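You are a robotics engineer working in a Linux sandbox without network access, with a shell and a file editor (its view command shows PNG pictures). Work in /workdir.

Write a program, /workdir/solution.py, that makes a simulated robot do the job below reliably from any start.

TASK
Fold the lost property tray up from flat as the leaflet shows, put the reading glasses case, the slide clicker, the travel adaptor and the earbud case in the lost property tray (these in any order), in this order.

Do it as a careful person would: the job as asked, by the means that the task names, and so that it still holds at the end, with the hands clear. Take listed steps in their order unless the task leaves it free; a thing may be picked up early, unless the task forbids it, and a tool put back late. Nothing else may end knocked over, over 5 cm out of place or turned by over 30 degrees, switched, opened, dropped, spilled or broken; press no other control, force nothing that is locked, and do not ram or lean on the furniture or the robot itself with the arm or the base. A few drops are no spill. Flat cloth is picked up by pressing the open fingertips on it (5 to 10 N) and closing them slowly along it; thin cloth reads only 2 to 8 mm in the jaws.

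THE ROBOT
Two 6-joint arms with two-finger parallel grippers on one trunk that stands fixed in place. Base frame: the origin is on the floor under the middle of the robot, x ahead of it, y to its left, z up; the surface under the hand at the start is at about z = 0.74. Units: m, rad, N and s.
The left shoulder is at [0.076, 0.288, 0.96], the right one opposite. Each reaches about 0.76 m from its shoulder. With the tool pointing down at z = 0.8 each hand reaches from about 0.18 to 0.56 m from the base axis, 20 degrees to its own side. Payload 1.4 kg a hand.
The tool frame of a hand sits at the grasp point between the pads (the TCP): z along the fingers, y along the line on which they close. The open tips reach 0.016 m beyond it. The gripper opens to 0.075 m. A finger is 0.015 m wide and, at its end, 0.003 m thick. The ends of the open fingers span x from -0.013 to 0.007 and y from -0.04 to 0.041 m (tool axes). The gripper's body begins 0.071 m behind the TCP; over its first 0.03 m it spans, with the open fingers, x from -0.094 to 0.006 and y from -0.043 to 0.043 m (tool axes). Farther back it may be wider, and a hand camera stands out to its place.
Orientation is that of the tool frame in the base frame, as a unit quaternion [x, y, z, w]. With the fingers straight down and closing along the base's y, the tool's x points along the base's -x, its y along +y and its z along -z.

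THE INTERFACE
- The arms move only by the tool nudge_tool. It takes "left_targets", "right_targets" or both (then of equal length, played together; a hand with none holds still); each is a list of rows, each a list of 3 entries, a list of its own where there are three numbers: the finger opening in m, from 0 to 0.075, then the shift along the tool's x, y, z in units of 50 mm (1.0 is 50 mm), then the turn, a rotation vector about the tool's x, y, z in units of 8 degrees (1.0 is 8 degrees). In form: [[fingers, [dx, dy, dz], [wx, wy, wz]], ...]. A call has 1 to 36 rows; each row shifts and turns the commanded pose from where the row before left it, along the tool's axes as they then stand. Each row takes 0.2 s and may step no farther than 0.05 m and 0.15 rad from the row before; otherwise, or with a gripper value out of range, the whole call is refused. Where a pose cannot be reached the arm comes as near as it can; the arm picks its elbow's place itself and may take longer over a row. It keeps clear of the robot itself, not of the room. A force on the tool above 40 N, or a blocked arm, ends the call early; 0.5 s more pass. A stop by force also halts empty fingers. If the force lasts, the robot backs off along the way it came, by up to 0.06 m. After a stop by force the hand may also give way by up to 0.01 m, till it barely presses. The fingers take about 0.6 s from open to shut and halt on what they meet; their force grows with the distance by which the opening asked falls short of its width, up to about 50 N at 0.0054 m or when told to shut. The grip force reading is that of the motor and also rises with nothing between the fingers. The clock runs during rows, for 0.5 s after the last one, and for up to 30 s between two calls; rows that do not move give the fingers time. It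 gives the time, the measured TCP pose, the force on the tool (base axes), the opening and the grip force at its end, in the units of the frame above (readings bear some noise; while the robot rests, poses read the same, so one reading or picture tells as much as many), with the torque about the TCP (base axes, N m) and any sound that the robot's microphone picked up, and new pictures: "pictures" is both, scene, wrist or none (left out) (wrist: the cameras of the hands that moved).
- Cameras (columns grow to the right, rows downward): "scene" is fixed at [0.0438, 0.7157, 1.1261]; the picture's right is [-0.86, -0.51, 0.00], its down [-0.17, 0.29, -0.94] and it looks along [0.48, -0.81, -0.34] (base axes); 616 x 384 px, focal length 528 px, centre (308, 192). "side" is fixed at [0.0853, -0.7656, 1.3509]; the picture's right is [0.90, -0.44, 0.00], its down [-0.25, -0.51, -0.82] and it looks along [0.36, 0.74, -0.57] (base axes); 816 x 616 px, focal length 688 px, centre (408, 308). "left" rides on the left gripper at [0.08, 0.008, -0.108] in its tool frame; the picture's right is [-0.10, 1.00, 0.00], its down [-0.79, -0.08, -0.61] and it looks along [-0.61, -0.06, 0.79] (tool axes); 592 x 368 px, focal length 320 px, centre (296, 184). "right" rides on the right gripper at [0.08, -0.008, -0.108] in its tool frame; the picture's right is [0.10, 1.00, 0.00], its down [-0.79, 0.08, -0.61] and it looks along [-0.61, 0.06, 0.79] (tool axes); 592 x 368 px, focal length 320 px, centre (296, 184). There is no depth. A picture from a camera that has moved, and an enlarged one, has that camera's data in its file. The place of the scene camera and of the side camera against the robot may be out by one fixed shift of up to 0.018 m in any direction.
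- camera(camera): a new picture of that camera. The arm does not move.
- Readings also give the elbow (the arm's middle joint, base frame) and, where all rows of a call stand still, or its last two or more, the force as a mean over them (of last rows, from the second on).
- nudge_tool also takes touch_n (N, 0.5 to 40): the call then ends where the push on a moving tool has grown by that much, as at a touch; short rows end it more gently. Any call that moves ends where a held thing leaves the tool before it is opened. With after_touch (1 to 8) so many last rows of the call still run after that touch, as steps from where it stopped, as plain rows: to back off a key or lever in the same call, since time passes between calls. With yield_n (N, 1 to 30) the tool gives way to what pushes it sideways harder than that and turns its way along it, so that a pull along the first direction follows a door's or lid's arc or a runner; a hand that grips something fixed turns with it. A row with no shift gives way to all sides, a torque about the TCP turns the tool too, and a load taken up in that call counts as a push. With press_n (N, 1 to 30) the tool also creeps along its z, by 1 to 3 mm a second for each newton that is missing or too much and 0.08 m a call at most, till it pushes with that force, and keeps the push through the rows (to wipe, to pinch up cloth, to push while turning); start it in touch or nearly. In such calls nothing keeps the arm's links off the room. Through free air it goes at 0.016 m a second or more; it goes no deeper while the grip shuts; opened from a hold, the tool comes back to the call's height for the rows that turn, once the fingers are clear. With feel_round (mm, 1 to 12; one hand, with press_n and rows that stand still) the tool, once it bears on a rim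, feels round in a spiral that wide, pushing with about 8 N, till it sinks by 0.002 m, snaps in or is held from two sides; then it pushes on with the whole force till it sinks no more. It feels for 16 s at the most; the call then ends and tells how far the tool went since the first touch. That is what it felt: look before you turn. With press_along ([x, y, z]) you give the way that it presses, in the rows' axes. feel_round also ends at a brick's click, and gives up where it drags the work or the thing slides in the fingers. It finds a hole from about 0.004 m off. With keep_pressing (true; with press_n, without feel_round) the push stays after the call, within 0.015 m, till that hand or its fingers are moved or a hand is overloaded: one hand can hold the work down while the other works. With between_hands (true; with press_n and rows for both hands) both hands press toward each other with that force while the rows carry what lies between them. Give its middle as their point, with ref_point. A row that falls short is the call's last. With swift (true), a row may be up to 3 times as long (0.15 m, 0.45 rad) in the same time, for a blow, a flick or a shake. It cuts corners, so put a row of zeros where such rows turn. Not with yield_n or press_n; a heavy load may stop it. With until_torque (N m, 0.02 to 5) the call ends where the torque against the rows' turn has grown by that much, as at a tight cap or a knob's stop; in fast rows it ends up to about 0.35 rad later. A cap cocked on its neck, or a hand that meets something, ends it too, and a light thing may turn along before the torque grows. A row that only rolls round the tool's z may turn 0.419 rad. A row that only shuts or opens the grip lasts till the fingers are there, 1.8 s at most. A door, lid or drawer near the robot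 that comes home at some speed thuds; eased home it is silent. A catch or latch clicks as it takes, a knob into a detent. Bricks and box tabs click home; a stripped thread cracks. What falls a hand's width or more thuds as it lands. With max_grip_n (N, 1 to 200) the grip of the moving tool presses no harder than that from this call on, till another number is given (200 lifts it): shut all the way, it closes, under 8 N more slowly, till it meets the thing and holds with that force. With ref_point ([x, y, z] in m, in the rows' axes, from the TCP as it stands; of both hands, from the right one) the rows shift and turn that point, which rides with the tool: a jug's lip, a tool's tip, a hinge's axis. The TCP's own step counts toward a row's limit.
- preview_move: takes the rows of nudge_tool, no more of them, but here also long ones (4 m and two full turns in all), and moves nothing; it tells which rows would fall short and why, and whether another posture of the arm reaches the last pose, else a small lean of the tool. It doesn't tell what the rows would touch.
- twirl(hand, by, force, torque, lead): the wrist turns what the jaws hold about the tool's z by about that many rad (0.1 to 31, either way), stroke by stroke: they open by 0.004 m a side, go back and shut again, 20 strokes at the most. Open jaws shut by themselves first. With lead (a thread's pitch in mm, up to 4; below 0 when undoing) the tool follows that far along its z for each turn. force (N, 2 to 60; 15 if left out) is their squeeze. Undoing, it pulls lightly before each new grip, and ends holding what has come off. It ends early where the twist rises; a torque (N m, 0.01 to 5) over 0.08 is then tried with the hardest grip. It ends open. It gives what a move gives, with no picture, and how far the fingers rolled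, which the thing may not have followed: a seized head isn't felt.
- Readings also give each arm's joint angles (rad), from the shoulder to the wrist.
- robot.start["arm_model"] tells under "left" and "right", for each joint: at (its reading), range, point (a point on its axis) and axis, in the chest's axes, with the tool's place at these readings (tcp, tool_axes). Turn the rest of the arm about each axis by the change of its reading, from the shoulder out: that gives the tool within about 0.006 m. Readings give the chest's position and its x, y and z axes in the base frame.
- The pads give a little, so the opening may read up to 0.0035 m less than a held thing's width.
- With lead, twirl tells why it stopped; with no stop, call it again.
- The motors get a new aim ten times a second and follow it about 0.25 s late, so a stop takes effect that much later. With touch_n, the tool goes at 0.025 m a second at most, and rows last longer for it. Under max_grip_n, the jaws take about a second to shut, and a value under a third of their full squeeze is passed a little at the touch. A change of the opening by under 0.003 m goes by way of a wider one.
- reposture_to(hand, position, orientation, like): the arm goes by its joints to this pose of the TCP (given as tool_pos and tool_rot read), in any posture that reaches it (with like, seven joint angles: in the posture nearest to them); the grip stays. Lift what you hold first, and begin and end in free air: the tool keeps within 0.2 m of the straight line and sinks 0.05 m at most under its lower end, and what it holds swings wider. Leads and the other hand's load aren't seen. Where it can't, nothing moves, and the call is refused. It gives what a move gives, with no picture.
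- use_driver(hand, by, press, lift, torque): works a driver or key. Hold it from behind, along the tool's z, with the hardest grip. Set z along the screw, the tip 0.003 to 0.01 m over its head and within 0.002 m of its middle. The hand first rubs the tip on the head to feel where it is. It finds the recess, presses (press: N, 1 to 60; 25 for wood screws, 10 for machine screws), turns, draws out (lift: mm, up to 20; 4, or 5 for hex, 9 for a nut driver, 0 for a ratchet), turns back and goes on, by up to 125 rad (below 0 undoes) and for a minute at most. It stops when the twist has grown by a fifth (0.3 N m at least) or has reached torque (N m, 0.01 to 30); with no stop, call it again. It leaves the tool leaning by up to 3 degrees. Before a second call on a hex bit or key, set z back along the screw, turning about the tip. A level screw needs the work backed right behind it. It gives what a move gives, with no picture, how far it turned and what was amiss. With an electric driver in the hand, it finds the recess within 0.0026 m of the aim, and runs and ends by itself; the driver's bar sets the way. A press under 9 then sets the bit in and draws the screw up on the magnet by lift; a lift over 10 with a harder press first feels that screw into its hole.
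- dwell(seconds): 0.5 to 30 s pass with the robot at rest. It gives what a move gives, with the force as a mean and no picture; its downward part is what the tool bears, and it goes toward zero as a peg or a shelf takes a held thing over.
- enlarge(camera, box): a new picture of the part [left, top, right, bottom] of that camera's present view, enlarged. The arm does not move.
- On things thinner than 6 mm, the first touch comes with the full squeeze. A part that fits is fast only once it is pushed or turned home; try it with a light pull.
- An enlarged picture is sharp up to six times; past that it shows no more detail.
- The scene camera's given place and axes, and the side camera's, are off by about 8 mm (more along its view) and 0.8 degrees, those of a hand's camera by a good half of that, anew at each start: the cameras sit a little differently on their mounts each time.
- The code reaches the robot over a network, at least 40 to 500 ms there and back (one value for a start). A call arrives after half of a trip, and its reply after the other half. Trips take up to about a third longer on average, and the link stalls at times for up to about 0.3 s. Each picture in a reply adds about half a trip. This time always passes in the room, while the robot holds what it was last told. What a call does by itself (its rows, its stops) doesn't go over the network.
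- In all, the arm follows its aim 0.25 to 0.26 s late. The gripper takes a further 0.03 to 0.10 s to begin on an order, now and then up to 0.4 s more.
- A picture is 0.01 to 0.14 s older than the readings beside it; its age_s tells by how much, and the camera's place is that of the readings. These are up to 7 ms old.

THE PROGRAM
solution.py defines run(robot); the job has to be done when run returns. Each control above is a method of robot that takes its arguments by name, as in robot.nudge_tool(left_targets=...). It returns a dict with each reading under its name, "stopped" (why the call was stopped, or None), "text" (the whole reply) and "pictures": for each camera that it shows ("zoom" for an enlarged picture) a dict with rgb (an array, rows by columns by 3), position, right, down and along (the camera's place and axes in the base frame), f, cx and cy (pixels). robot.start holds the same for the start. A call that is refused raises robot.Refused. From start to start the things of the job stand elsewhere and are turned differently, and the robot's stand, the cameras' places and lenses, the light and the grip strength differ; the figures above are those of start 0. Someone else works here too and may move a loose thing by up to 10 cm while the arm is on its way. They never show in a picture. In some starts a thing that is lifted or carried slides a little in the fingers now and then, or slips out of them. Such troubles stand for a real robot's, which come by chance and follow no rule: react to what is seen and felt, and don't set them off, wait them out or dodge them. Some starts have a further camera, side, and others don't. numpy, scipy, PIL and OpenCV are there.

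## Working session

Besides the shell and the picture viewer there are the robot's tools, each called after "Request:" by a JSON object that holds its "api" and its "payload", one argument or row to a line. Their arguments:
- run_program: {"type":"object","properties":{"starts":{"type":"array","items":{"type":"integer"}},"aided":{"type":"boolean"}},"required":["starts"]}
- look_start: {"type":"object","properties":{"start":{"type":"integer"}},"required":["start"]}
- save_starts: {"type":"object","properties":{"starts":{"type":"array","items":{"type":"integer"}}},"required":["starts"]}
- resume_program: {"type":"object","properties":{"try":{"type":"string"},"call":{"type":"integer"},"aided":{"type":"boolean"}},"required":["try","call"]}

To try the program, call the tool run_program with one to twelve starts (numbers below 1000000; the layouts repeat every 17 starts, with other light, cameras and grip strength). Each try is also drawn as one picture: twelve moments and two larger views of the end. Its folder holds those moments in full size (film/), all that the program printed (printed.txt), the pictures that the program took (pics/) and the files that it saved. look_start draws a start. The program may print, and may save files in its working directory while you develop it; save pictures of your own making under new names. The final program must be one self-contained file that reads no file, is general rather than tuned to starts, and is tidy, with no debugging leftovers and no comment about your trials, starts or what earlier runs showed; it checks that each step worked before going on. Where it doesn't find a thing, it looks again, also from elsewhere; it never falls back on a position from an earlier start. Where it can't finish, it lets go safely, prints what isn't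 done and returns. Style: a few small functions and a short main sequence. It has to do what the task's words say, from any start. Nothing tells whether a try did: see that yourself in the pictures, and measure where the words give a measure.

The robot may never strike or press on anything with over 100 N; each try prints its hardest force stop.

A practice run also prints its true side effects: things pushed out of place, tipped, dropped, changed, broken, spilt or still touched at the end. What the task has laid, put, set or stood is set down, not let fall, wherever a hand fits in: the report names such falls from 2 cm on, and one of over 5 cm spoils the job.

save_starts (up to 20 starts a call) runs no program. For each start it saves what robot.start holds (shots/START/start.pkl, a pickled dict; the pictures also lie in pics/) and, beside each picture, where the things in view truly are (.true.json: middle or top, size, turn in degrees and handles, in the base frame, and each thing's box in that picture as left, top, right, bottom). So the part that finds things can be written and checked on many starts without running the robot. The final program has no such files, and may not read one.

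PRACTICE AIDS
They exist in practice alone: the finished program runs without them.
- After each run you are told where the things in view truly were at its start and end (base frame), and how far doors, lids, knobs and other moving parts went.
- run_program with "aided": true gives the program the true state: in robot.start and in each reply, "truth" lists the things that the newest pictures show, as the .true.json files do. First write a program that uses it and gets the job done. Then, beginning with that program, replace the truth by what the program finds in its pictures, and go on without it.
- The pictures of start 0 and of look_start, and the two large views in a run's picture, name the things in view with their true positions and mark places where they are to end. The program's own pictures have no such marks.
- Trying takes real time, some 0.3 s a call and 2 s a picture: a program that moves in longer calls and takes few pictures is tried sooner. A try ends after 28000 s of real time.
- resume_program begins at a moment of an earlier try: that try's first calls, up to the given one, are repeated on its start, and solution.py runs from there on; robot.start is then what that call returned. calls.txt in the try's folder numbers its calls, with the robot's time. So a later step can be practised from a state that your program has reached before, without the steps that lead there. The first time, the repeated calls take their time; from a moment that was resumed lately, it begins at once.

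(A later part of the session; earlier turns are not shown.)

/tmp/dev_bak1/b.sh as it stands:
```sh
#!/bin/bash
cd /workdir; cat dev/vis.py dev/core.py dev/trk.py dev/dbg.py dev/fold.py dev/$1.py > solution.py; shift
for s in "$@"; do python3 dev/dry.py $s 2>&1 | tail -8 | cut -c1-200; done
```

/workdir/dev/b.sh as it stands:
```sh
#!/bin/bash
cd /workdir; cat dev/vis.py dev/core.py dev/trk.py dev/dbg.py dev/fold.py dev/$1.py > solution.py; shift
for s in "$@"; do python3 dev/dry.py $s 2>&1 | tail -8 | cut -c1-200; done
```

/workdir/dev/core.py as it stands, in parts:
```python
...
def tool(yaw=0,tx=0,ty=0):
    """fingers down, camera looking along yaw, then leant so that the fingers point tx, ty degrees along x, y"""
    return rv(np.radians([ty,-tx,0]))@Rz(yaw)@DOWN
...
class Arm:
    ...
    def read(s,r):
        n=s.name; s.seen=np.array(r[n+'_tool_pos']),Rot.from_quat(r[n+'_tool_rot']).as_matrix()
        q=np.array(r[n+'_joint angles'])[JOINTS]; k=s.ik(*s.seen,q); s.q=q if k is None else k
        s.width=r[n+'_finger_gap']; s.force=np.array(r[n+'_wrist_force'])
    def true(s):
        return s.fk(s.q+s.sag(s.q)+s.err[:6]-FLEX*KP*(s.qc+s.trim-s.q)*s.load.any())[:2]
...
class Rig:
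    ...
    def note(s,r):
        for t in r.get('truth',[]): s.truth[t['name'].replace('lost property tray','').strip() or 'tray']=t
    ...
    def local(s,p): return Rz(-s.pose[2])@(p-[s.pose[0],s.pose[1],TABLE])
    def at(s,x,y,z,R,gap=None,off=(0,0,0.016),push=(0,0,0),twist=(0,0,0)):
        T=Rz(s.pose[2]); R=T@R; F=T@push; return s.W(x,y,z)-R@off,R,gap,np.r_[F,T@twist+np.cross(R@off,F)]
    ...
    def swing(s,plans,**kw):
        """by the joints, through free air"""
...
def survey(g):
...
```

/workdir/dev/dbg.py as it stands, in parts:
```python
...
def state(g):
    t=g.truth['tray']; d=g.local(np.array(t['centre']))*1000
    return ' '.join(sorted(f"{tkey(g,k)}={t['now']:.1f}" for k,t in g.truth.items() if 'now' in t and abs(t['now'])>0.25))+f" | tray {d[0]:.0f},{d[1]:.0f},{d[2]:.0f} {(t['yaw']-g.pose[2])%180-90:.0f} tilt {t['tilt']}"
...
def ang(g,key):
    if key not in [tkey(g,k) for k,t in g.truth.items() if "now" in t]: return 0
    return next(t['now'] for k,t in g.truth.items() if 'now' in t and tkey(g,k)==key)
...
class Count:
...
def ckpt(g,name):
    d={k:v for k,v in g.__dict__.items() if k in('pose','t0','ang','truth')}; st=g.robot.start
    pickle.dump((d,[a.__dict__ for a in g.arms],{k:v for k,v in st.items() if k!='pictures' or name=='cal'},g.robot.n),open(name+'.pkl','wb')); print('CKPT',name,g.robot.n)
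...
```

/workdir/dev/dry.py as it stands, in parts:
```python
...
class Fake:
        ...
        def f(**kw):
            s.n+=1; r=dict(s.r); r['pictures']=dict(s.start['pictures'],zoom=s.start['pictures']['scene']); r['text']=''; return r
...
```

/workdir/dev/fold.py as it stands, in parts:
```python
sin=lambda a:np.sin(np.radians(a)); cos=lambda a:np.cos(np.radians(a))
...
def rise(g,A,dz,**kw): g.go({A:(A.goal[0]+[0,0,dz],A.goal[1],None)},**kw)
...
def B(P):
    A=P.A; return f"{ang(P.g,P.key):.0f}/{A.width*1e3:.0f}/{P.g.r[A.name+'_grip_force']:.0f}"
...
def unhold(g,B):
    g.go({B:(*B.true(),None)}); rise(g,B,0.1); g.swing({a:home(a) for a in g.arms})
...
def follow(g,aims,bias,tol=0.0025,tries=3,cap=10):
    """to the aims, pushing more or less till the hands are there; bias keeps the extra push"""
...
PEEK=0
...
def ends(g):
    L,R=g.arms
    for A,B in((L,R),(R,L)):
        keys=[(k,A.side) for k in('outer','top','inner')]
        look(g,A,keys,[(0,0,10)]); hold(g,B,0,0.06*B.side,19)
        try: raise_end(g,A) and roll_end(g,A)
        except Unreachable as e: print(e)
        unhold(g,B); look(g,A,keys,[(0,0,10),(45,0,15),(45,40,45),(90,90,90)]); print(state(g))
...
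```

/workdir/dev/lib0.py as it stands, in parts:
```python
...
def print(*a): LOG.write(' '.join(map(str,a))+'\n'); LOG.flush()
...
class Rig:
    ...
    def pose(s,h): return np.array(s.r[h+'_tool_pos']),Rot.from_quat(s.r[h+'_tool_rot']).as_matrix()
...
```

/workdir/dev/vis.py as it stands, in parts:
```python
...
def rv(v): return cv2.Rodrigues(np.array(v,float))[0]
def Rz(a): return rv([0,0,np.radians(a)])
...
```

```bash
cd /workdir; cat dev/vis.py; cat dev/trk.py; cat dev/dbg.py; cat dev/pair.py; cat dev/e30.py dev/e32.py dev/e35.py dev/e36.py; cat dev/dry.py; cat dev/t3.py; ls runs | tail -20
```

```text
import numpy as np, cv2
from scipy.spatial.transform import Rotation as Rot
from scipy.ndimage import map_coordinates
def rv(v): return cv2.Rodrigues(np.array(v,float))[0]
def Rz(a): return rv([0,0,np.radians(a)])
TABLE=0.74; HALF=0.0015
def tray_panels():
    """name: (parent, hinge point, hinge axis, outline); flat blank, x across, y along, in m"""
    P={'floor':(None,(0,0),(0,0,1),[(76.5,-123.3),(76.5,123.3),(-76.5,123.3),(-76.5,-123.3)])}
    for a in(1,-1):
        P['wall',a]=('floor',(76.5*a,0),(0,-a,0),[(76.5*a,-120),(129.3*a,-120),(129.3*a,120),(76.5*a,120)])
        P['outer',a]=('floor',(0,123.3*a),(a,0,0),[(77.5,123.3*a),(77.5,176.3*a),(-77.5,176.3*a),(-77.5,123.3*a)])
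        P['top',a]=(('outer',a),(0,176.3*a),(a,0,0),[(73.5,176.3*a),(73.3,183*a),(-73.3,183*a),(-73.5,176.3*a)])
        P['inner',a]=(('top',a),(0,183*a),(a,0,0),[(x,y*a) for x,y in[(73.3,183),(70.2,233),(55,233),(54,236),(28,236),(27,233),(-27,233),(-28,236),(-54,236),(-55,233),(-70.2,233),(-73.3,183)]])
        for b in(1,-1):
            P['ear',a,b]=(('wall',a),(0,119.9*b),(b,0,0),[(x*a,y*b) for x,y in[(79.5,120),(127.5,120),(123.7,167),(111,191.3),(82.8,191.3),(79.5,188)]])
    out={}
    for k,(par,h,ax,poly) in P.items():
        poly=np.array(poly)/1000
        if cv2.contourArea(poly.astype(np.float32),True)<0: poly=poly[::-1]
        out[k]=(par,np.array([h[0]/1000,h[1]/1000,0]),np.array(ax,float),np.c_[poly,np.zeros(len(poly))])
    return out
PANELS=tray_panels(); NAMES=list(PANELS)
def edge_samples(step=0.005):
    S=[]
    for i,k in enumerate(NAMES):
        poly=PANELS[k][3]
        for p,q in zip(poly,np.roll(poly,-1,0)):
            L=np.linalg.norm(q-p); n=int(L/step); t=(q-p)/L
            for s in(np.arange(n)+.5)/max(n,1): S.append([i,*(p+s*(q-p)),*t,t[1],-t[0],0])
    S+=[[0,0.0402*a,0.1165*b,0,1,0,0,0,1,0] for a in(1,-1) for b in(1,-1)]
    S=np.array(S); return S[:,0].astype(int),S[:,1:4],S[:,4:7],S[:,7:10]
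SI,SP,ST,SN=edge_samples()
def frames(pose,ang):
    F={'floor':(Rz(pose[2]),np.array([pose[0],pose[1],TABLE+HALF]))}
    for k in NAMES[1:]:
        par,h,ax,_=PANELS[k]; R,t=F[par]; r=rv(ax*np.radians(ang.get(k,0)))
        F[k]=(R@r,t+R@(h-r@h))
    return np.array([F[k][0] for k in NAMES]),np.array([F[k][1] for k in NAMES])
def cam_of(pic): return np.array(pic['position']),np.array([pic['right'],pic['down'],pic['along']]).T
def proj(pic,cam,P):
    d=(P-cam[0])@cam[1]; z=np.maximum(d[...,2:],0.01)
    return d[...,:2]/z*pic['f']+[pic['cx']-.5,pic['cy']-.5]
def tints(rgb):
    im=cv2.GaussianBlur(rgb.astype(np.float32),(0,0),0.7)+3; L=np.log(im)
    return L[...,0]-L[...,1],L[...,1]-L[...,2],im.max(2)
def card_tint(rgb):
    rg,gb,v=tints(rgb); w=(v>90)&(rg+gb<0.42)&(rg+gb>0.05)
    return np.array([0.16,0.22])+((np.median(rg[w]),np.median(gb[w])) if w.sum()>2000 else (0.05,0.2))
def classify(pic):
    if 'cls' not in pic:
        known=getattr(pic.get('arm'),'tint',None); rg,gb,v=tints(pic['rgb']); t=card_tint(pic['rgb']) if known is None else known
        rg,gb=rg-t[0],gb-t[1]; low=-0.08 if known is None else -0.05
        card=(rg>low)&(rg<0.18)&(rg+gb>-0.18)&(gb>-0.14)&(v>42); back=~card&(rg<low)&(v>62)
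        if known is not None: back=(back|(v<42))&~pic['arm'].blind
        pic['cls']=card,back,np.log(pic['rgb'].astype(np.float32).sum(2)+30),rg
    return pic['cls']
def cover(pic,cam,Rs,ts,first=0):
    H,W=pic['rgb'].shape[:2]; m=np.zeros((H,W),np.uint8)
    for k,R,t in list(zip(NAMES,Rs,ts))[first:]:
        for s in(-HALF,0,HALF):
            cv2.fillPoly(m,[np.clip(proj(pic,cam,(PANELS[k][3]+[0,0,s])@R.T+t)*16,-3e5,3e5).round().astype(np.int32)],1,shift=4)
    return m
def points(Rs,ts,idx,side): return np.einsum('nij,nj->ni',Rs[SI[idx]],SP[idx]+side[:,None]*[0,0,HALF])+ts[SI[idx]]
def match(pic,cam,Rs,ts,reach):
    """silhouette samples of the model and where the picture has them"""
    card,table,lum,_=classify(pic); H,W=card.shape; idx=np.arange(len(SI)); one=np.ones(len(SI))
    a,b=proj(pic,cam,points(Rs,ts,idx,one)),proj(pic,cam,points(Rs,ts,idx,-one))
    P=points(Rs,ts,idx,0*one); m=proj(pic,cam,P)
    t=proj(pic,cam,P+0.002*np.einsum('nij,nj->ni',Rs[SI],ST))-m; o=proj(pic,cam,P+0.002*np.einsum('nij,nj->ni',Rs[SI],SN))-m
    n=np.c_[t[:,1],-t[:,0]]/(np.linalg.norm(t,axis=1)[:,None]+1e-9); n*=np.sign((n*o).sum(1))[:,None]
    side=np.sign(((a-b)*n).sum(1)); uv=np.where(side[:,None]>0,a,b)
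    ok=(uv>2).all(1)&(uv[:,0]<W-3)&(uv[:,1]<H-3)&(((P-cam[0])@cam[1])[:,2]>0.04)
    cov=cover(pic,cam,Rs,ts)
    for d in(2.5,5): ok&=map_coordinates(cov,(uv+d*n).T[::-1],order=0)==0
    idx,uv,n,side=idx[ok],uv[ok],n[ok],side[ok]
    w=max(3,reach//3); s=np.arange(-reach-w-3,reach+w+3); g=(uv[:,None]+s[None,:,None]*n[:,None]).transpose(2,0,1)[::-1]
    C,T=[np.cumsum(map_coordinates(x.astype(np.float32),g,order=0),1) for x in(card,table)]
    j=np.arange(w+3,len(s)-w-3)
    inn=(C[:,j-2]-C[:,j-2-w])/w; out=(T[:,j+w]-T[:,j])/w
    sc=np.minimum(inn,out)+0.2*(inn+out)-0.25*(T[:,j]-T[:,j-2])/2-0.15*np.abs(s[j])/reach
    best=sc.argmax(1); r=np.arange(len(idx)); good=np.minimum(inn,out)[r,best]>0.6
    fine=s[j[best]][:,None]+np.arange(-3,3.6,0.5)
    Lp=map_coordinates(lum,(uv[:,None]+fine[...,None]*n[:,None]).transpose(2,0,1)[::-1],order=1,mode='nearest')
    gr=np.maximum(np.diff(Lp,axis=1)*np.sign(Lp[:,-1:]-Lp[:,:1]+0.1),0)**3+1e-12; d=(gr*(fine[:,1:]-0.25)).sum(1)/gr.sum(1)
    found=[idx[good],side[good],(uv+d[:,None]*n)[good],n[good]]
    return (*map(np.concatenate,zip(found,*slots(pic,cam,Rs,ts,reach))),len(idx))
def slots(pic,cam,Rs,ts,reach):
    """where the picture has the floor's slots"""
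    card,back,_,rg=classify(pic); H,W=card.shape; hidden=cover(pic,cam,Rs,ts,1); r=min(reach+2,20)
    for i in range(len(SI)-4,len(SI)):
        box=lambda x,y:proj(pic,cam,(SP[i]+np.array([(x,y,HALF),(-x,y,HALF),(-x,-y,HALF),(x,-y,HALF)]))@Rs[0].T+ts[0])
        inner,outer=box(0.0157,0.0022),box(0.021,0.0045); lo=np.floor(outer.min(0)).astype(int); hi=np.ceil(outer.max(0)).astype(int)+1; mid=inner.mean(0)
        if (lo<r).any() or (hi>[W-r,H-r]).any() or map_coordinates(hidden,inner.T[::-1],order=0).any(): continue
        masks=[cv2.resize(cv2.fillPoly(np.zeros(4*(hi-lo)[::-1],np.float32),[((q-lo+0.375)*4).round().astype(np.int32)],1),None,fx=0.25,fy=0.25,interpolation=cv2.INTER_AREA) for q in(inner,outer)]
        if masks[0].sum()<20: continue
        ring=masks[1]-masks[0]; part=np.s_[lo[1]-r:hi[1]+r,lo[0]-r:hi[0]+r]
        score=cv2.matchTemplate(np.clip(-rg[part],0,0.16).astype(np.float32),masks[0]/masks[0].sum()-ring/ring.sum(),cv2.TM_CCORR)
        score*=cv2.matchTemplate(card[part].astype(np.float32),ring/ring.sum(),cv2.TM_CCORR)>0.6
        if score.max()<0.04: continue
        w=np.maximum(score-0.85*score.max(),0); at=mid-r+[(w*k).sum()/w.sum() for k in np.indices(w.shape)[::-1]]
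        yield np.full(8,i),np.ones(8),np.tile(at,(8,1)),np.tile(np.eye(2),(4,1))
def fit(pics,model,x0,sigma,reaches=(40,25,12,6,4),mean=None,extra=lambda x:np.zeros(0)):
    """model(x) -> (Rs, ts, cams)"""
    x=np.array(x0,float); mean=x.copy() if mean is None else mean; sigma=np.array(sigma,float)
    for reach in reaches:
        Rs,ts,cams=model(x); M=[match(p,c,Rs,ts,reach) for p,c in zip(pics,cams)]
        def res(x):
            Rs,ts,cams=model(x)
            return np.concatenate([((proj(p,c,points(Rs,ts,m[0],m[1]))-m[2])*m[3]).sum(1) for p,c,m in zip(pics,cams,M)])
        r=res(x); Jm=np.array([(res(x+0.01*sigma*e)-r)/0.01 for e in np.eye(len(x))]).T
        re=extra(x); Je=np.array([(extra(x+0.01*sigma*e)-re)/0.01 for e in np.eye(len(x))]).T
        d=np.zeros(len(x)); k=max(0.8,reach/6)
        for it in range(8):
            e=r+Jm@d; w=1/(1+(e/(k*(3 if it<2 else 1)))**2)/(2*k)**2
            A=Jm.T@(w[:,None]*Jm)+Je.T@Je+np.eye(len(x)); d=-np.linalg.solve(A,Jm.T@(w*r)+Je.T@re+(x-mean)/sigma)
        x=x+d*sigma
    e=res(x); return x,dict(n=len(e),inl=int((np.abs(e)<1.5).sum()),tot=sum(m[4] for m in M),rms=float(np.median(np.abs(e))) if len(e) else 9,sd=np.sqrt(np.diag(np.linalg.inv(A)))*sigma,M=M,A=A)
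def draw(pic,cam,Rs,ts,M=None):
    im=np.clip(pic['rgb'][...,::-1]*1.3,0,255).astype(np.uint8).copy()
    for k,R,t in zip(NAMES,Rs,ts):
        cv2.polylines(im,[np.clip(proj(pic,cam,PANELS[k][3]@R.T+t)*16,-3e5,3e5).round().astype(np.int32)],True,(0,255,0),1,cv2.LINE_AA,shift=4)
    if M is not None:
        for p in M[2]: cv2.circle(im,tuple(p.round().astype(int)),1,(0,0,255),-1)
    return im
def agreement(pics,cams,Rs,ts):
    """card pixels that the model explains, and pixels that speak against it"""
    yes=no=0
    for pic,cam in zip(pics,cams):
        card,table=classify(pic)[:2]; m=cover(pic,cam,Rs,ts); near=cv2.dilate(m,np.ones((31,31),np.uint8))>0; m=m>0
        yes+=(card&m).sum(); no+=(table&m).sum()+(card&near&~m).sum()
    return yes,no
def refit(pics,pose,ang,joints,spread,reaches):
    """fits the tray's pose and its creases to hand pictures; the last picture fixes the frame"""
    loose=[c for c in NAMES[1:] if c not in joints and (ang.get(c,0)>5 or c[0]=='ear' and ang.get(('wall',c[1]),0)>55)]
    free=[*joints,*loose]; n=len(free); k=len(pics); base=[hand_cam(p,p['err']) for p in pics]
    folds=lambda x:{**ang,**dict(zip(free,x[3:]))}
    def model(x):
        cams=[]
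        for ((t,_),(c,C)),e in zip(base,x[3+n:].reshape(k,6)): r=rv(e[3:]); cams.append((t+e[:3]+r@(c-t),r@C))
        return (*frames(x[:3],folds(x)),cams)
    sd=np.r_[.015,.015,4,[spread]*len(joints),[4]*len(loose),[.006,.006,.005,.02,.02,.02]*(k-1),.0003,.0003,.004,.02,.02,.004]
    x,info=fit(pics,model,np.r_[pose,[ang.get(c,0) for c in free],np.zeros(6*k)],sd,reaches)
    Rs,ts,cams=model(x); yes,no=agreement(pics,cams,Rs,ts)
    return no/(yes+1),x[:3],folds(x),info,(Rs,ts,cams),x
def refine(pics,pose,ang,joints=(),guesses=((),),spread=12,reaches=(30,18,9,4)):
    return min((refit(pics,pose,{**ang,**dict(zip(joints,k))},joints,spread,reaches) for k in guesses),key=lambda r:r[0])
import pickle
from PIL import Image
np.set_printoptions(precision=4,suppress=True,linewidth=200)
LOG=open('log.txt','w')
def print(*a): LOG.write(' '.join(map(str,a))+'\n'); LOG.flush()
def tkey(g,k):
    flip=(g.truth['tray']['yaw']-g.pose[2])%360>180; w=k.split()
    a={'back':'N','front':'F'} if not flip else {'back':'F','front':'N'}; b={'right':'L','left':'R'} if not flip else {'right':'R','left':'L'}
    if w[-1]=='ear': return 'e'+a[w[1]]+b[w[0]]
    if len(w)==2: return a[w[0]]
    return {'outer':'o','wall':'t','inner':'i'}[w[1]]+b[w[0]]
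def state(g):
    t=g.truth['tray']; d=g.local(np.array(t['centre']))*1000
    return ' '.join(sorted(f"{tkey(g,k)}={t['now']:.1f}" for k,t in g.truth.items() if 'now' in t and abs(t['now'])>0.25))+f" | tray {d[0]:.0f},{d[1]:.0f},{d[2]:.0f} {(t['yaw']-g.pose[2])%180-90:.0f} tilt {t['tilt']}"
def show(g,a,tag='',off=(0,0,0.016)):
    p,R=a.true(); f=lambda p,R:(g.local(p+R@np.array(off))*1000).round(0).astype(int)
    print(tag,a.name[0],'tip',f(p,R),'aim',f(*a.goal),'gap',round(a.width*1000),'|',state(g))
def zoom(g,P,half,name,cam='scene'):
    c=g.robot.start['pictures'][cam]; H,W=c['rgb'].shape[:2]; u,v=proj(c,cam_of(c),np.array(P)); w=half*c['f']/((P-c['position'])@c['along']); h=w*H/W
    r=g.robot.enlarge(camera=cam,box=[int(max(0,u-w)),int(max(0,v-h)),int(min(W,u+w)),int(min(H,v+h))]); g.note(r)
    Image.fromarray(r['pictures']['zoom']['rgb']).save(f'z{len(ZN):02d}_{name}.png'); ZN.append(1)
def snap(g,a,name):
    pic=g.shot(a); Image.fromarray(pic['rgb']).save(f'z{len(ZN):02d}_{name}.png'); ZN.append(1); return pic
ZN=[]
def keep(pic): return {k:(v.name if k=='arm' else v) for k,v in pic.items() if k!='cls'}
def sh(g,A,t):
    p,R=A.true(); print(t,[(g.local(p+R@[0,k*A.width/2,0.016])*1000).round().astype(int).tolist() for k in(1,-1)],round(A.width*1e3,1),g.r[A.name+'_grip_force'],(Rz(-g.pose[2])@A.force).round().astype(int),state(g))
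def ang(g,key):
    if key not in [tkey(g,k) for k,t in g.truth.items() if "now" in t]: return 0
    return next(t['now'] for k,t in g.truth.items() if 'now' in t and tkey(g,k)==key)
def brief(g,A,key):
    f=Rz(-g.pose[2])@A.force
    return f"{ang(g,key):.0f}°/{A.width*1e3:.0f}mm/{g.r[A.name+'_grip_force']:.0f}N/({f[0]:.0f},{f[1]:.0f},{f[2]:.0f})"
SHOTS=[]
def peek(g,A,tag):
    "aided stand-in for the camera: keeps the picture and the truth"
    return
    k=keep(pic); k.update(tag=tag,err=A.err,pose=g.pose.copy(),ang={tkey(g,n):t['now'] for n,t in g.truth.items() if 'now' in t}); SHOTS.append(k)
    pickle.dump(SHOTS,open('shots.pkl','wb'))
def tipzoom(g,A,name):
    r=g.robot.enlarge(camera=A.name,box=[166,60,426,222]); g.note(r)
    Image.fromarray(r['pictures']['zoom']['rgb']).save(f'z{len(ZN):02d}_{name}.png'); ZN.append(1)
class Count:
    def __init__(s,robot): s.robot=robot; s.n=0; s.start=robot.start; s.Refused=robot.Refused
    def __getattr__(s,k):
        def f(**kw): s.n+=1; return getattr(s.robot,k)(**kw)
        return f
def ckpt(g,name):
    d={k:v for k,v in g.__dict__.items() if k in('pose','t0','ang','truth')}; st=g.robot.start
    pickle.dump((d,[a.__dict__ for a in g.arms],{k:v for k,v in st.items() if k!='pictures' or name=='cal'},g.robot.n),open(name+'.pkl','wb')); print('CKPT',name,g.robot.n)
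CAL='/workdir/runs/041_start4/cal.pkl'
def resume(robot,path):
    d,arms,st,*n=pickle.load(open(path,'rb')); robot=Count(robot); robot.n=n[0] if n else 13; now=robot.start; robot.start=dict(st,pictures=pickle.load(open(CAL,'rb'))[2]['pictures']); g=Rig(robot); g.__dict__.update(d)
    for a,k in zip(g.arms,arms): a.__dict__.update(k); a.read(now)
    return g
def keepshots(g,pics):
    SHOTS.append(([keep(p) for p in pics],g.pose.copy(),dict(g.ang),{tkey(g,n):t['now'] for n,t in g.truth.items() if 'now' in t})); pickle.dump(SHOTS,open('shots.pkl','wb'))
import inspect
def where(): return '<'.join(f'{f.function}:{f.lineno}' for f in inspect.stack()[2:] if f.function not in('go','swing','play','follow','run','<module>','run_path') and 'solution' in f.filename)[:40]
class Walls:
    """both hands' shut fingertips on the outside of the two long walls; the hand far takes the far one"""
    def __init__(s,g,far,Y=0.0,d=0.012,pitch=(-22,-10)):
        s.g=g; s.a={A:1 if A is far else -1 for A in g.arms}; s.Y={A:Y+d*A.side for A in g.arms}
        s.pitch={A:pitch[A is not far] for A in g.arms}; s.dz={A:0 for A in g.arms}; s.bias={A:np.zeros(6) for A in g.arms}
    def off(s,A): return np.array([0.004,-0.003*np.sign(tool(-90*A.side)[0,1]*s.a[A]),0.016])
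    def __call__(s,A,r,z,lean=0,H=0,V=0):
        a=s.a[A]; R=tool(-90*A.side,a*lean)@rv([0,np.radians(s.pitch[A]),0]); B=s.g.arms[A is s.g.left]
        return s.g.at(a*r,s.Y[A],z+s.dz[A],R,0.0,s.off(A),(-a*H,-H*(s.Y[A]-s.Y[B])/(2*r),-V))
    def tips(s): return {A:tip(s.g,A,s.off(A)) for A in s.g.arms}
    def half(s): return sum(s.a[A]*p[0] for A,p in s.tips().items())/2
    def log(s,k):
        g=s.g; g.note(g.robot.camera(camera='scene')) if PEEK else 0
        print(' ',k,*[f"({s.a[A]*p[0]*1e3:.0f},{p[1]*1e3:.0f},{(p[2]-s.dz[A])*1e3:.0f})b{(Rz(-g.pose[2])@s.bias[A][:3]).round().astype(int).tolist()}".replace(' ','') for A,p in s.tips().items()],round(ang(g,'F')),round(ang(g,'N')),state(g).split('| tray')[1])
def run(robot):
    g=Rig(Count(robot)); survey(g); L,R=g.arms; ckpt(g,'cal')
    try:
        A=L if g.pose[1]>0 else R; centre(g,A,0.39); g.swing({A:home(A)})
        for H in g.arms: prebend(g,H)
        A=L if g.pose[1]>0 else R
        for a in(1,-1): wall(g,A,a)
        g.swing({A:home(A)}); ckpt(g,'walls'); ears(g); print(state(g)); ckpt(g,'ears'); zoom(g,g.W(0,0,0.04),0.25,'ears','scene'); ends(g)
    except (Unreachable,Failed) as e: print(e)
def run(robot):
    g=resume(robot,'/workdir/runs/061_start4/walls.pkl'); L,R=g.arms
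    try:
        look(g,L,[('wall',1),('wall',-1)],[(75,75)]); print(state(g)); flatten(g); look(g,L,[('wall',1),('wall',-1)],[(88,88)]); print(state(g))
        ears(g); print(state(g)); ckpt(g,'ears'); ends(g)
    except (Unreachable,Failed) as e: print(e)
exec(open('/workdir/dev/pair.py').read()); PEEK=1
def lift(P,A,B,rest):
    g=P.g; E=0.0765+0.053*cos(rest); z0=0.053*sin(rest); P.dz={a:0.002 for a in g.arms}; flat=rest<8; key='N' if P.a[A]>0 else 'F'
    g.swing({A:P(A,E+0.014,0.08,-3),B:P(B,0.103,0.08,-3)},hold=1); g.go({A:P(A,E+0.014,0.013,-3),B:P(B,0.103,0.016,-3)})
    N=20 if flat else 12; g.go({A:P(A,E+0.012,0.001 if flat else 0.004,-3,0,2*flat),B:P(B,0.103,0.003,-3,0,2)},step=0.004)
    g.go({A:P(A,E+0.012,0 if flat else 0.004,-3,0,9*flat),B:P(B,0.103,0.002,-3,0,9)}); held=B.true()
    if flat: P.dz[A]=P.tips()[A][2]
    hold=lambda H:(*held,None,P(B,0.103,0.003,-3,H,N)[3])
    g.go({A:[P(A,E,0,-3,h,v) for h,v in((5,8),(5,8),(6,5),(6,5),(7,3),(7,3),(7.5,1))] if flat else P(A,E-0.003,0.005,-3,1.5),B:hold(4 if flat else 1)},step=0.01,hold=1); r=P.a[A]*P.tips()[A][0]; P.log('in')
    if r<E-0.014: return
    l=np.hypot(r+0.0765,z0); t0=np.degrees(np.arcsin(z0/l))
    def arc(th,up=1):
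        H,V=(8*cos(th)+up*sin(th),8*sin(th)-up*cos(th)) if flat else(up*np.interp(th,(14,40),(4,2)),-0.5*up)
        return P(A,l*cos(th+t0)-0.0765,l*sin(th+t0)-z0+0.005*(not flat),-3-th/3*(not flat),H,V)
    g.go({A:[arc(th) for th in range(7,57,7)]},step=0.016); P.log('top')
    g.go({A:[arc(th,0) for th in(49,42,35,28,21)]}); P.log('back'); g.go({A:P(A,E+0.015,0.075,-3)}); g.go({A:P(A,E+0.015,0.1,-3)}); P.log('off')
    g.go({B:(*held,None,P(B,0.103,0.003,-3,0,3)[3])}); g.go({B:[P(B,0.12,0.02,-3),P(B,0.12,0.09,-3)]},step=0.01); P.log('end')
    return ang(g,key)>10
def run(robot):
    g=Rig(Count(robot)); survey(g); L,R=g.arms; ckpt(g,'cal')
    P=Walls(g,L,0.04,pitch=(-30,-10)); both=lambda *k,**kw:{A:P(A,*k,**kw) for A in g.arms}
    for A,B in((L,R),(R,L)):
        if not (lift(P,A,B,0 if A is L else g.ang['wall',-1])): return
        g.swing({A:home(A) for A in g.arms}); observe(g,[overview(g,L)],[('wall',1),('wall',-1)],[(0 if A is L else 27,27)]); g.swing({L:home(L)}); print(g.pose,g.ang['wall',1],g.ang['wall',-1],state(g))
    ckpt(g,'two'); P.dz={a:0.003 for a in g.arms}
    g.swing(both(0.142,0.08,0)); g.go(both(0.14,0.008,0)); th0=g.ang['wall',1]
    for th in(th0,45,60,75,90):
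        follow(g,both(0.0765+0.053*cos(th)+0.001,max(0.008,0.053*sin(th)-0.013),-5,2 if th==th0 else 6),P.bias,0.006,2,3); P.log(round(th))
    for th,lean in((105,-12),(120,-20),(135,-22),(150,-22),(164,-22)):
        F=0.13*(min(th,140)-50); follow(g,both(0.0765+0.04*cos(th)+0.0015*sin(th),0.0015+0.04*sin(th)-0.0015*cos(th),lean,F*sin(th)*0.7,-F*cos(th)),P.bias,0.004,3,8); P.log(th)
    zoom(g,g.W(0,0,0.03),0.2,'flat','scene')
    for th,lean in((135,-20),(105,-8)):
        F=0.13*(th-90); g.go(both(0.0765+0.04*cos(th),0.04*sin(th),lean,F*sin(th),-F*cos(th)))
    g.go(both(0.1,0.045,0)); g.go(both(0.1,0.1,0)); P.log('end')
exec(open('/workdir/dev/pair.py').read()); PEEK=1
def trial(P,A,B,H,lean,top,step):
    g=P.g; E=0.1293; P.dz={a:0.002 for a in g.arms}; key='N' if P.a[A]>0 else 'F'
    g.swing({A:P(A,E+0.012,0.06,lean),B:P(B,0.1,0.06,-3)},hold=1); g.go({A:P(A,E+0.012,0.013,lean),B:P(B,0.1,0.016,-3)})
    g.go({A:P(A,E+0.012,0,lean,0,11),B:P(B,0.1,0.002,-3,0,11)},step=0.008); held=B.true(); P.dz[A]=P.tips()[A][2]
    hold=lambda H:(*held,None,P(B,0.1,0.003,-3,H,21)[3])
    g.go({A:[P(A,E,0,lean,h,v) for h,v in((6,8),(6,8),(7,5),(7,5),(7,4),(H,2))],B:hold(H-4)},step=0.01,hold=1); r=P.a[A]*P.tips()[A][0]; l=r+0.0765; L=[round(r*1e3)]
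    if abs(r-E)<0.012:
        for th in(top/2,top):
            g.go({A:P(A,l*cos(th)-0.0765,l*sin(th),lean,H,-1)},step=step,pictures='scene'); L.append((round(ang(g,key)),round(P.a[A]*P.tips()[A][0]*1e3),A.force.round().astype(int).tolist()))
            if ang(g,key)<2: break
    print(A.name,H,lean,step,*L,state(g).split('| tray')[1])
    g.go({A:P(A,E+0.02,0.05,lean)}); g.go({B:(*held,None)}); g.go({B:P(B,0.1,0.06,-3)})
    d=g.local(np.array(g.truth['tray']['centre'])); g.pose[:2]+=(Rz(g.pose[2])@(d-[0.009,0,0]))[:2]; g.pose[2]=g.truth['tray']['yaw']-90
def run(robot):
    g=Rig(Count(robot)); survey(g); L,R=g.arms; ckpt(g,'cal')
    P=Walls(g,L,0.04,pitch=(-30,-10))
    for A,B,H,lean,step in((L,R,10,-3,0.008),(L,R,10,6,0.008),(L,R,7,-3,0.02),(L,R,10,-12,0.008),(R,L,10,0,0.008),(R,L,7,0,0.008),(R,L,10,-10,0.008),(R,L,13,0,0.008)):
        try: trial(P,A,B,H,lean,14,step)
        except Unreachable as e: print(e)
"""kinematic dry run of solution.py: python3 dev/dry.py START"""
import sys,json,glob,pickle,os; sys.path.insert(0,'/workdir/dev')
from kin import *
class Fake:
    class Refused(Exception): pass
    def __init__(s,n):
        s.start=pickle.load(open(f'/workdir/shots/{n}/start.pkl','rb')); T={}
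        for f in glob.glob(f'/workdir/shots/{n}/pics/*.true.json'):
            for t in json.load(open(f))['things']: T[t['name']]=t
        s.start['truth']=list(T.values()); s.r=dict(s.start); s.n=0
        s.P={h:(np.array(s.r[h+'_tool_pos']),Rot.from_quat(s.r[h+'_tool_rot']).as_matrix()) for h in('left','right')}
        s.q={h:np.array(s.r[h+'_joint angles'])[J] for h in s.P}
    def nudge_tool(s,**kw):
        s.n+=1; bad=[]; n=max(len(kw.get(h+'_targets',[])) for h in s.P); dmin=9
        for i in range(n):
            for h in s.P:
                if h+'_targets' not in kw: continue
                g,d,w=kw[h+'_targets'][i]; p,R=s.P[h]
                p=p+R@np.array(d)*0.05; R=R@rv(np.array(w)*np.radians(8)); s.P[h]=p,R
                if np.any(d) or np.any(w):
                    s.q[h],e,m=ik(h,p,R,s.q[h])
                    if e>1e-3 or m<0.03: bad.append((h,i,round(e,3),round(m,2),s.q[h].round(2).tolist()))
                s.r[h+'_tool_pos']=list(p); s.r[h+'_tool_rot']=list(Rot.from_matrix(R).as_quat()); s.r[h+'_finger_gap']=g
                s.r[h+'_joint angles']=list(np.insert(s.q[h],2,0))
            A=[]
            for h in s.P:
                p,R,P,_=fk(h,s.q[h],True)
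                loc=np.array([[0,0,0],[-0.02,0,-0.07],[-0.07,0,-0.07],[-0.044,0,-0.11],[-0.044,0,-0.16],[0.08,0,-0.108]])
                A.append((np.vstack([p+loc@R.T,P[3],P[4]]),np.array([0.01,0.045,0.045,0.035,0.04,0.02,0.05,0.05])))
            D=np.linalg.norm(A[0][0][:,None]-A[1][0][None],axis=2)-A[0][1][:,None]-A[1][1][None]; dmin=min(dmin,D.min())
        if bad: print('call',s.n,'REACH',bad[0],len(bad))
        if dmin<0.05: print('call',s.n,'CLOSE',round(dmin,3))
        s.r['text']=''; s.r['stopped']=None; return dict(s.r,pictures={k:dict(v) for k,v in s.start['pictures'].items()})
    def __getattr__(s,k):
        def f(**kw):
            s.n+=1; r=dict(s.r); r['pictures']=dict(s.start['pictures'],zoom=s.start['pictures']['scene']); r['text']=''; return r
        return f
src=open('/workdir/solution.py').read(); os.makedirs('/tmp/dry',exist_ok=True); os.chdir('/tmp/dry')
G={}; exec(src,G); G['calibrate']=lambda g,p:None; G['keepshots']=lambda *a:0; G['refine']=lambda pics,pose,ang,joints=(),*a,**k:(0.01,pose,{**ang,**{j:ang.get(j,-6)+(2.5 if ang.get(j,0)<8 else 9) for j in joints}}); G['run'](Fake(int(sys.argv[1]))); print('dry done',open('log.txt').read()[-150:])
exec(open('/workdir/dev/t2.py').read().split('for psi in')[0])
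np.set_printoptions(precision=2,suppress=True); L,R=g.arms; print(L.lo,L.hi)
g.pose=np.array([0.42,0,0.]); P=Edge(g,L,(0.0765,0.095),(1,0),'')
for w in(P(0.014,0.07,-2.4,0.075),P(0.014,0.03,-2.4,0.075),P(0.014,0.003,-2.4,0.075,down=24,M=-0.7)): print(L.joints(w[0],w[1],L.at,-9,w[3]))
P=Edge(g,L,(-0.0765,0.095),(-1,0),'')
for r in(30,38,42,46): w=P(0.003,0.003,r,0,0.002,14,0.7); print(r,L.joints(w[0],w[1],L.at,-9,w[3]))
import json
def items(n):
    T={}
    for f in glob.glob(f'/workdir/shots/{n}/pics/*.true.json'):
        for t in json.load(open(f))['things']: T[t['name']]=t
    return T
def outline(t):
    a,b=np.array(t['size'][:2])/2; s=np.linspace(-1,1,9); Q=np.r_[np.c_[a*s,0*s+b],np.c_[a*s,0*s-b],np.c_[0*s+a,b*s],np.c_[0*s-a,b*s]]
    return Q@Rz(t['yaw'])[:2,:2].T+t['centre'][:2]
poly=np.array([(129,120),(124,167),(111,191),(73,191),(70,236)])/1e3; poly=np.r_[poly,poly[::-1]*[-1,1]]; poly=np.r_[poly,poly[::-1]*[1,-1]]
def clear(pose,Q):
    B=(poly@Rz(pose[2])[:2,:2].T+pose[:2]).astype(np.float32); return min(-cv2.pointPolygonTest(B,(float(q[0]),float(q[1])),True) for q in Q)
if __name__=='__main__':
  for n in range(17):
    T=items(n); t=T['lost property tray']; p=np.r_[t['centre'][:2],t['yaw']%180-90]; s=1 if p[1]+0.003*p[2]>0 else -1
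    q=np.array([np.clip(p[0],0.38,0.415),s*np.clip(s*p[1],0.03,0.07),s*np.clip(s*p[2],0,8)])
    out=[]
    for k,v in T.items():
        if 'tray' in k: continue
        Q=outline(v); c0=clear(p,Q); c=min(clear(p+(q-p)*f,Q) for f in np.linspace(0,1,9))
        if c<0.03: out.append(f'{k.split()[0]} {c0*1e3:.0f}->{c*1e3:.0f}')
    print(n,p,q,len([k for k in T if 'tray' not in k]),out)
054_start11
055_start11
056_start11
057_start11
058_start11
059_start11
060_start11
061_start11
061_start4
062_start4
063_start4
064_start4
065_start4
066_start4
067_start4
068_start4
069_start4
070_start4
071_start4
072_start4
```

View /workdir/start0/pics/000_side.png

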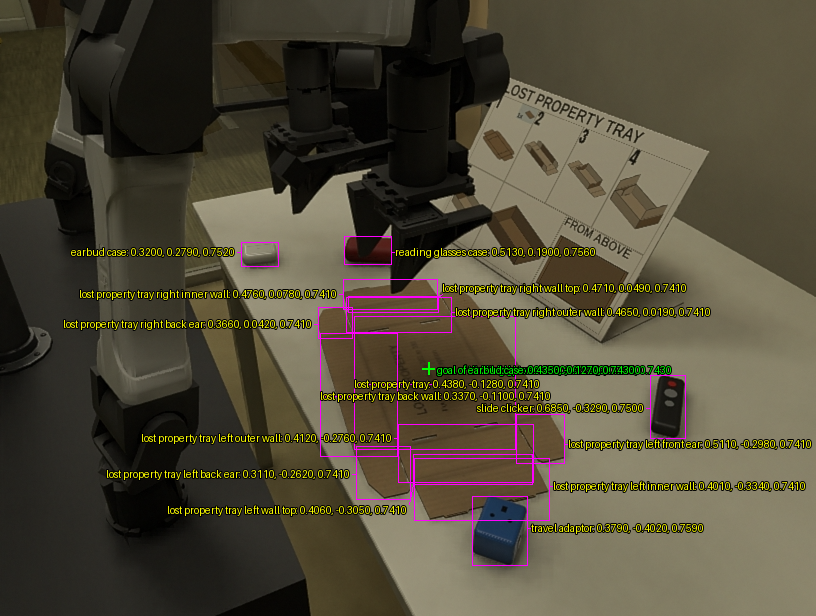

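```bash
cd /workdir; cat > dev/ends.py <<'EOF'
class End:
    """poses at one end of the tray, in mm outward from the outer wall's crease and up from the table"""
    def __init__(s,g,A): s.g,s.A,s.b=g,A,A.side; s.ks=[k+('L' if A.side>0 else 'R') for k in'oti']; s.bias={A:np.zeros(6)}; s.pitch=0; s.stops=g.stops; s.dz=2
    def __call__(s,u,z,lean,gap,inw=0,down=0,M=0,x=0):
        b=s.b; return s.g.at(x,b*(0.1233+u/1e3),(z+s.dz)/1e3,tool(0,0,-b*lean)@rv([0,-np.radians(s.pitch),0]),gap/1e3,(0,b*gap/2e3,0.016),(0,-b*inw,-down),(b*M,0,0))
    def tip(s):
        q=tip(s.g,s.A,(0,s.b*s.A.width/2,0.016))*1e3; return s.b*q[1]-123.3,q[2]-s.dz
    def log(s,k=''):
        g,A,b=s.g,s.A,s.b; g.note(g.robot.camera(camera='scene')) if PEEK else 0; u,z=s.tip(); f=Rz(-g.pose[2])@s.bias[A][:3]; lean=np.degrees(np.arcsin(b*A.true()[1][2,1]*-1))
        d=g.local(np.array(g.truth['tray']['centre']))*1e3
        print(f' {k} ({u:.0f},{z:.0f},{lean:.0f}) g{A.width*1e3:.0f} b({-b*f[1]:.0f},{-f[2]:.0f})',*[round(ang(g,k)) for k in s.ks],'|',*[round(ang(g,k)) for k in('F','N','eF'+s.ks[0][1],'eN'+s.ks[0][1])],f'y{b*d[1]:.0f}')
    def run(s,*ways,tol=0.004,tries=3,cap=4,log=1):
        for w in ways:
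            follow(s.g,{s.A:s(*w)},s.bias,tol,tries,cap)
            if log or w is ways[-1]: s.log(tuple(int(k) for k in w[:2]))
    def go(s,*ways,tag='',**kw):
        ok=s.g.go({s.A:[(*w[:3],w[3]+s.bias[s.A]) for w in(s(*w) for w in ways)]},**kw)
        if tag: s.log(tag)
        return ok
    def zoom(s,name): zoom(s.g,s.g.W(0,0.13*s.b,0.05),0.15,name,'side' if s.b<0 else 'scene')
def hold(g,B,x,y,n,lean=33):
    H=lambda z,n=0:g.at(x,y,z,tool(0,12,-lean*B.side),0.004,push=(0,0,-n))
    g.swing({B:H(0.1)}); g.go({B:H(0.018)}); g.go({B:H(0.005,3)},step=0.005)
    return g.go({B:(*B.true(),None,H(0,n)[3])})
def lift_end(E,H=4,lean=12):
    g,A=E.g,E.A
    g.swing({A:E(122,70,lean,50)},hold=1,max_grip_n=200); E.go((121,12,lean,50)); E.go((120,0,lean,50,0,3),step=0.004); E.go((120,0,lean,50,0,9)); E.dz+=E.tip()[1]; print('dz',round(E.dz,1))
    E.go(*[(109.7,0,lean,50,h,v) for h,v in((H+2,7),(H+2,7),(H+1,4),(H+1,4),(H,2),(H,1))],step=0.01,hold=1,tag='in')
    arc=lambda r,th,lean,gap,along,across:(r*cos(th),r*sin(th),lean,gap,along*cos(th)+across*sin(th),along*sin(th)-across*cos(th))
    E.go(arc(109,8,lean+3,50,H,1),step=0.008,tag='8'); E.go(arc(108,20,lean+12,50,H-1,1),step=0.012,tag='20')
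    E.run(arc(98,35,32,46,1,1),arc(80,52,30,36,1,1.5),arc(62,68,18,24,0.5,2.5),arc(57,80,6,14,0,3),cap=2,tol=0.003)
def crease_top(E):
    g,A=E.g,E.A
    def way(o,t,across=0,along=0,M=0,gap=0): return (53*cos(o)+3*cos(o+t),1.5+53*sin(o)+3*sin(o+t),90-o-t,gap,across*sin(o)+along*cos(o),along*sin(o)-across*cos(o),M)
    E.go(way(84,0,3),hold=4,max_grip_n=25,tag='clamp')
    if not 0.001<A.width<0.008: return False
    E.run(way(92,10,3,0,0.08),way(92,33,2,1,0.15),way(70,55,-1,2,0.2),way(45,80,-4,2,0.25),way(25,100,-6,2,0.3),cap=3,tries=2)
    E.bias[A][:]=0; E.run(way(50,62),tries=1); u,z,lean=way(50,62)[:3]
    E.go((u+10,z,lean,24),hold=1,max_grip_n=200); E.go((u+10+65*sin(lean),z+65*cos(lean),lean,24),tag='free')
    return True
def roll_end(E):
    g,A,b=E.g,E.A,E.b; E.pitch=10
    E.go((125,115,15,46),(120,28,45,46))
    W=lambda u,z,lean,gap,H,V,M:(u,z,lean,gap,H,V,M+(V*u-H*z)/1e3)
    E.run((84,30,45,46),W(50,38,45,46,1.5,1,0.09),W(21,42,45,45,3.5,0.5,0.19),W(10,42,35,44,4.5,1.5,0.27),W(5,38,22,42,5,5,0.33))
    if b<0: E.zoom('over')
    E.run(W(3,31,11,39,4,8,0.35),W(2,20,3,36,3,9,0.35),W(2,13,0,30,2,7,0.35))
    if b<0: E.zoom('down')
    E.run(W(2,12,0,18,2,5,0.35),tries=1); E.go(W(2,12,0,0,2,5,0.35),hold=4,max_grip_n=25,tag='pinch')
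    E.go(W(2,10,0,0,2,14,0.35),hold=2,tag='press'); E.bias[A][:]=0
    E.go((12,14,0,34),hold=2,max_grip_n=200,tag='open'); E.go((12,120,0,34),hold=1,tag='off'); E.zoom('done')
EOF
cat > dev/e37.py <<'EOF'
exec(open('/workdir/dev/ends.py').read()); PEEK=1
def run(robot):
    g=Rig(Count(robot)); survey(g); L,R=g.arms; ckpt(g,'cal')
    for A,B in((L,R),(R,L)):
        try:
            hold(g,B,0,0.085*B.side,19); E=End(g,A); lift_end(E)
            if ang(g,E.ks[0])>40 and crease_top(E): roll_end(E)
            else: rise(g,A,0.08)
        except Unreachable as e: print(e)
        unhold(g,B); print(state(g))
EOF
dev/b.sh e37 4
```

```text
dry done 0) 0 0 0 | 0 0 0 0 y-5
 (23, 57) (20,58,19) g24 b(-2,1) 0 0 0 | 0 0 0 0 y-5
 (9, 56) (3,57,7) g14 b(-2,1) 0 0 0 | 0 0 0 0 y-5
 | tray -9,5,1 1 tilt 0
```

Request:
{"api": "run_program", "payload": {
  "starts": [4],
  "aided": true
}}

```text
start 4: the program ran to its end; ended at 96 s after 76 calls; force stops 0; side effects: none; picture: runs/073_start4/film.png
truly, at the start (base frame, m): lost property tray middle [0.401, -0.001, 0.741], turned 97.0 degrees; reading glasses case middle [0.439, 0.33, 0.756], turned -54.0 degrees; lost property tray inside top [0.397, -0.002, 0.743], turned 97.0 degrees; slide clicker middle [0.426, -0.485, 0.75], turned 120.0 degrees; travel adaptor middle [0.309, -0.352, 0.759], turned -102.0 degrees; earbud case middle [0.292, 0.314, 0.752], turned 23.0 degrees; lost property tray right back ear middle [0.282, 0.14, 0.741], turned to 0.0 degrees (shut 90.0, open 0.0); lost property tray right outer wall middle [0.384, 0.148, 0.741], turned to 0.0 degrees (shut 90.0, open 0.0); lost property tray right wall top middle [0.38, 0.177, 0.741], turned to 0.0 degrees (shut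 90.0, open 0.0); lost property tray right inner wall middle [0.377, 0.207, 0.741], turned to 0.0 degrees (shut 90.0, open 0.0); lost property tray back wall middle [0.299, -0.013, 0.741], turned to 0.0 degrees (shut 90.0, open 0.0); lost property tray right front ear middle [0.485, 0.164, 0.741], turned to 0.0 degrees (shut 90.0, open 0.0); lost property tray left back ear middle [0.318, -0.166, 0.741], turned to 0.0 degrees (shut 90.0, open 0.0); lost property tray front wall middle [0.504, 0.011, 0.741], turned to 0.0 degrees (shut 90.0, open 0.0); lost property tray left wall top middle [0.422, -0.18, 0.741], turned to 0.0 degrees (shut 90.0, open 0.0); lost property tray left outer wall middle [0.419, -0.15, 0.741], turned to 0.0 degrees (shut 90.0, open 0.0)
truly, at the end (base frame, m): lost property tray middle [0.401, -0.001, 0.741], turned 97.0 degrees; reading glasses case middle [0.439, 0.33, 0.756], turned -54.0 degrees; lost property tray inside top [0.397, -0.002, 0.743], turned 97.0 degrees; slide clicker middle [0.426, -0.485, 0.75], turned 120.0 degrees; travel adaptor middle [0.309, -0.352, 0.759], turned -102.0 degrees; earbud case middle [0.292, 0.314, 0.752], turned 23.0 degrees; lost property tray right inner wall middle [0.377, 0.206, 0.742], turned to 0.7 degrees (shut 90.0, open 0.0); lost property tray left back ear middle [0.318, -0.167, 0.742], turned to 0.0 degrees (shut 90.0, open 0.0); lost property tray right wall top middle [0.38, 0.177, 0.742], turned to 0.5 degrees (shut 90.0, open 0.0); lost property tray right back ear middle [0.282, 0.14, 0.742], turned to 0.0 degrees (shut 90.0, open 0.0); lost property tray left inner wall middle [0.426, -0.209, 0.742], turned to 0.7 degrees (shut 90.0, open 0.0); lost property tray right outer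 wall middle [0.384, 0.148, 0.742], turned to 0.0 degrees (shut 90.0, open 0.0); lost property tray left wall top middle [0.422, -0.18, 0.742], turned to 0.5 degrees (shut 90.0, open 0.0); lost property tray left outer wall middle [0.419, -0.15, 0.742], turned to 0.0 degrees (shut 90.0, open 0.0); lost property tray right front ear middle [0.484, 0.164, 0.742], turned to 0.0 degrees (shut 90.0, open 0.0); lost property tray back wall middle [0.299, -0.013, 0.742], turned to 0.0 degrees (shut 90.0, open 0.0)
truly, parts that move: lost property tray right back ear turns from 90 (shut) to 0 (open) degrees: 0 at the start, 0 to 0 on the way, 0 at the end; lost property tray right outer wall turns from 90 (shut) to 0 (open) degrees: 0 at the start, 0 to 4.2 on the way, 0 at the end; lost property tray right wall top turns from 90 (shut) to 0 (open) degrees: 0 at the start, 0 to 2.3 on the way, 0.5 at the end; lost property tray right inner wall turns from 90 (shut) to 0 (open) degrees: 0 at the start, -0.1 to 2 on the way, 0.7 at the end; lost property tray back wall turns from 90 (shut) to 0 (open) degrees: 0 at the start, 0 to 0 on the way, 0 at the end; lost property tray right front ear turns from 90 (shut) to 0 (open) degrees: 0 at the start, 0 to 0 on the way, 0 at the end; lost property tray left back ear turns from 90 (shut) to 0 (open) degrees: 0 at the start, 0 to 0 on the way, 0 at the end; lost property tray front wall turns from 90 (shut) to 0 (open) degrees: 0 at the start, 0 to 0 on the way, 0 at the end
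```

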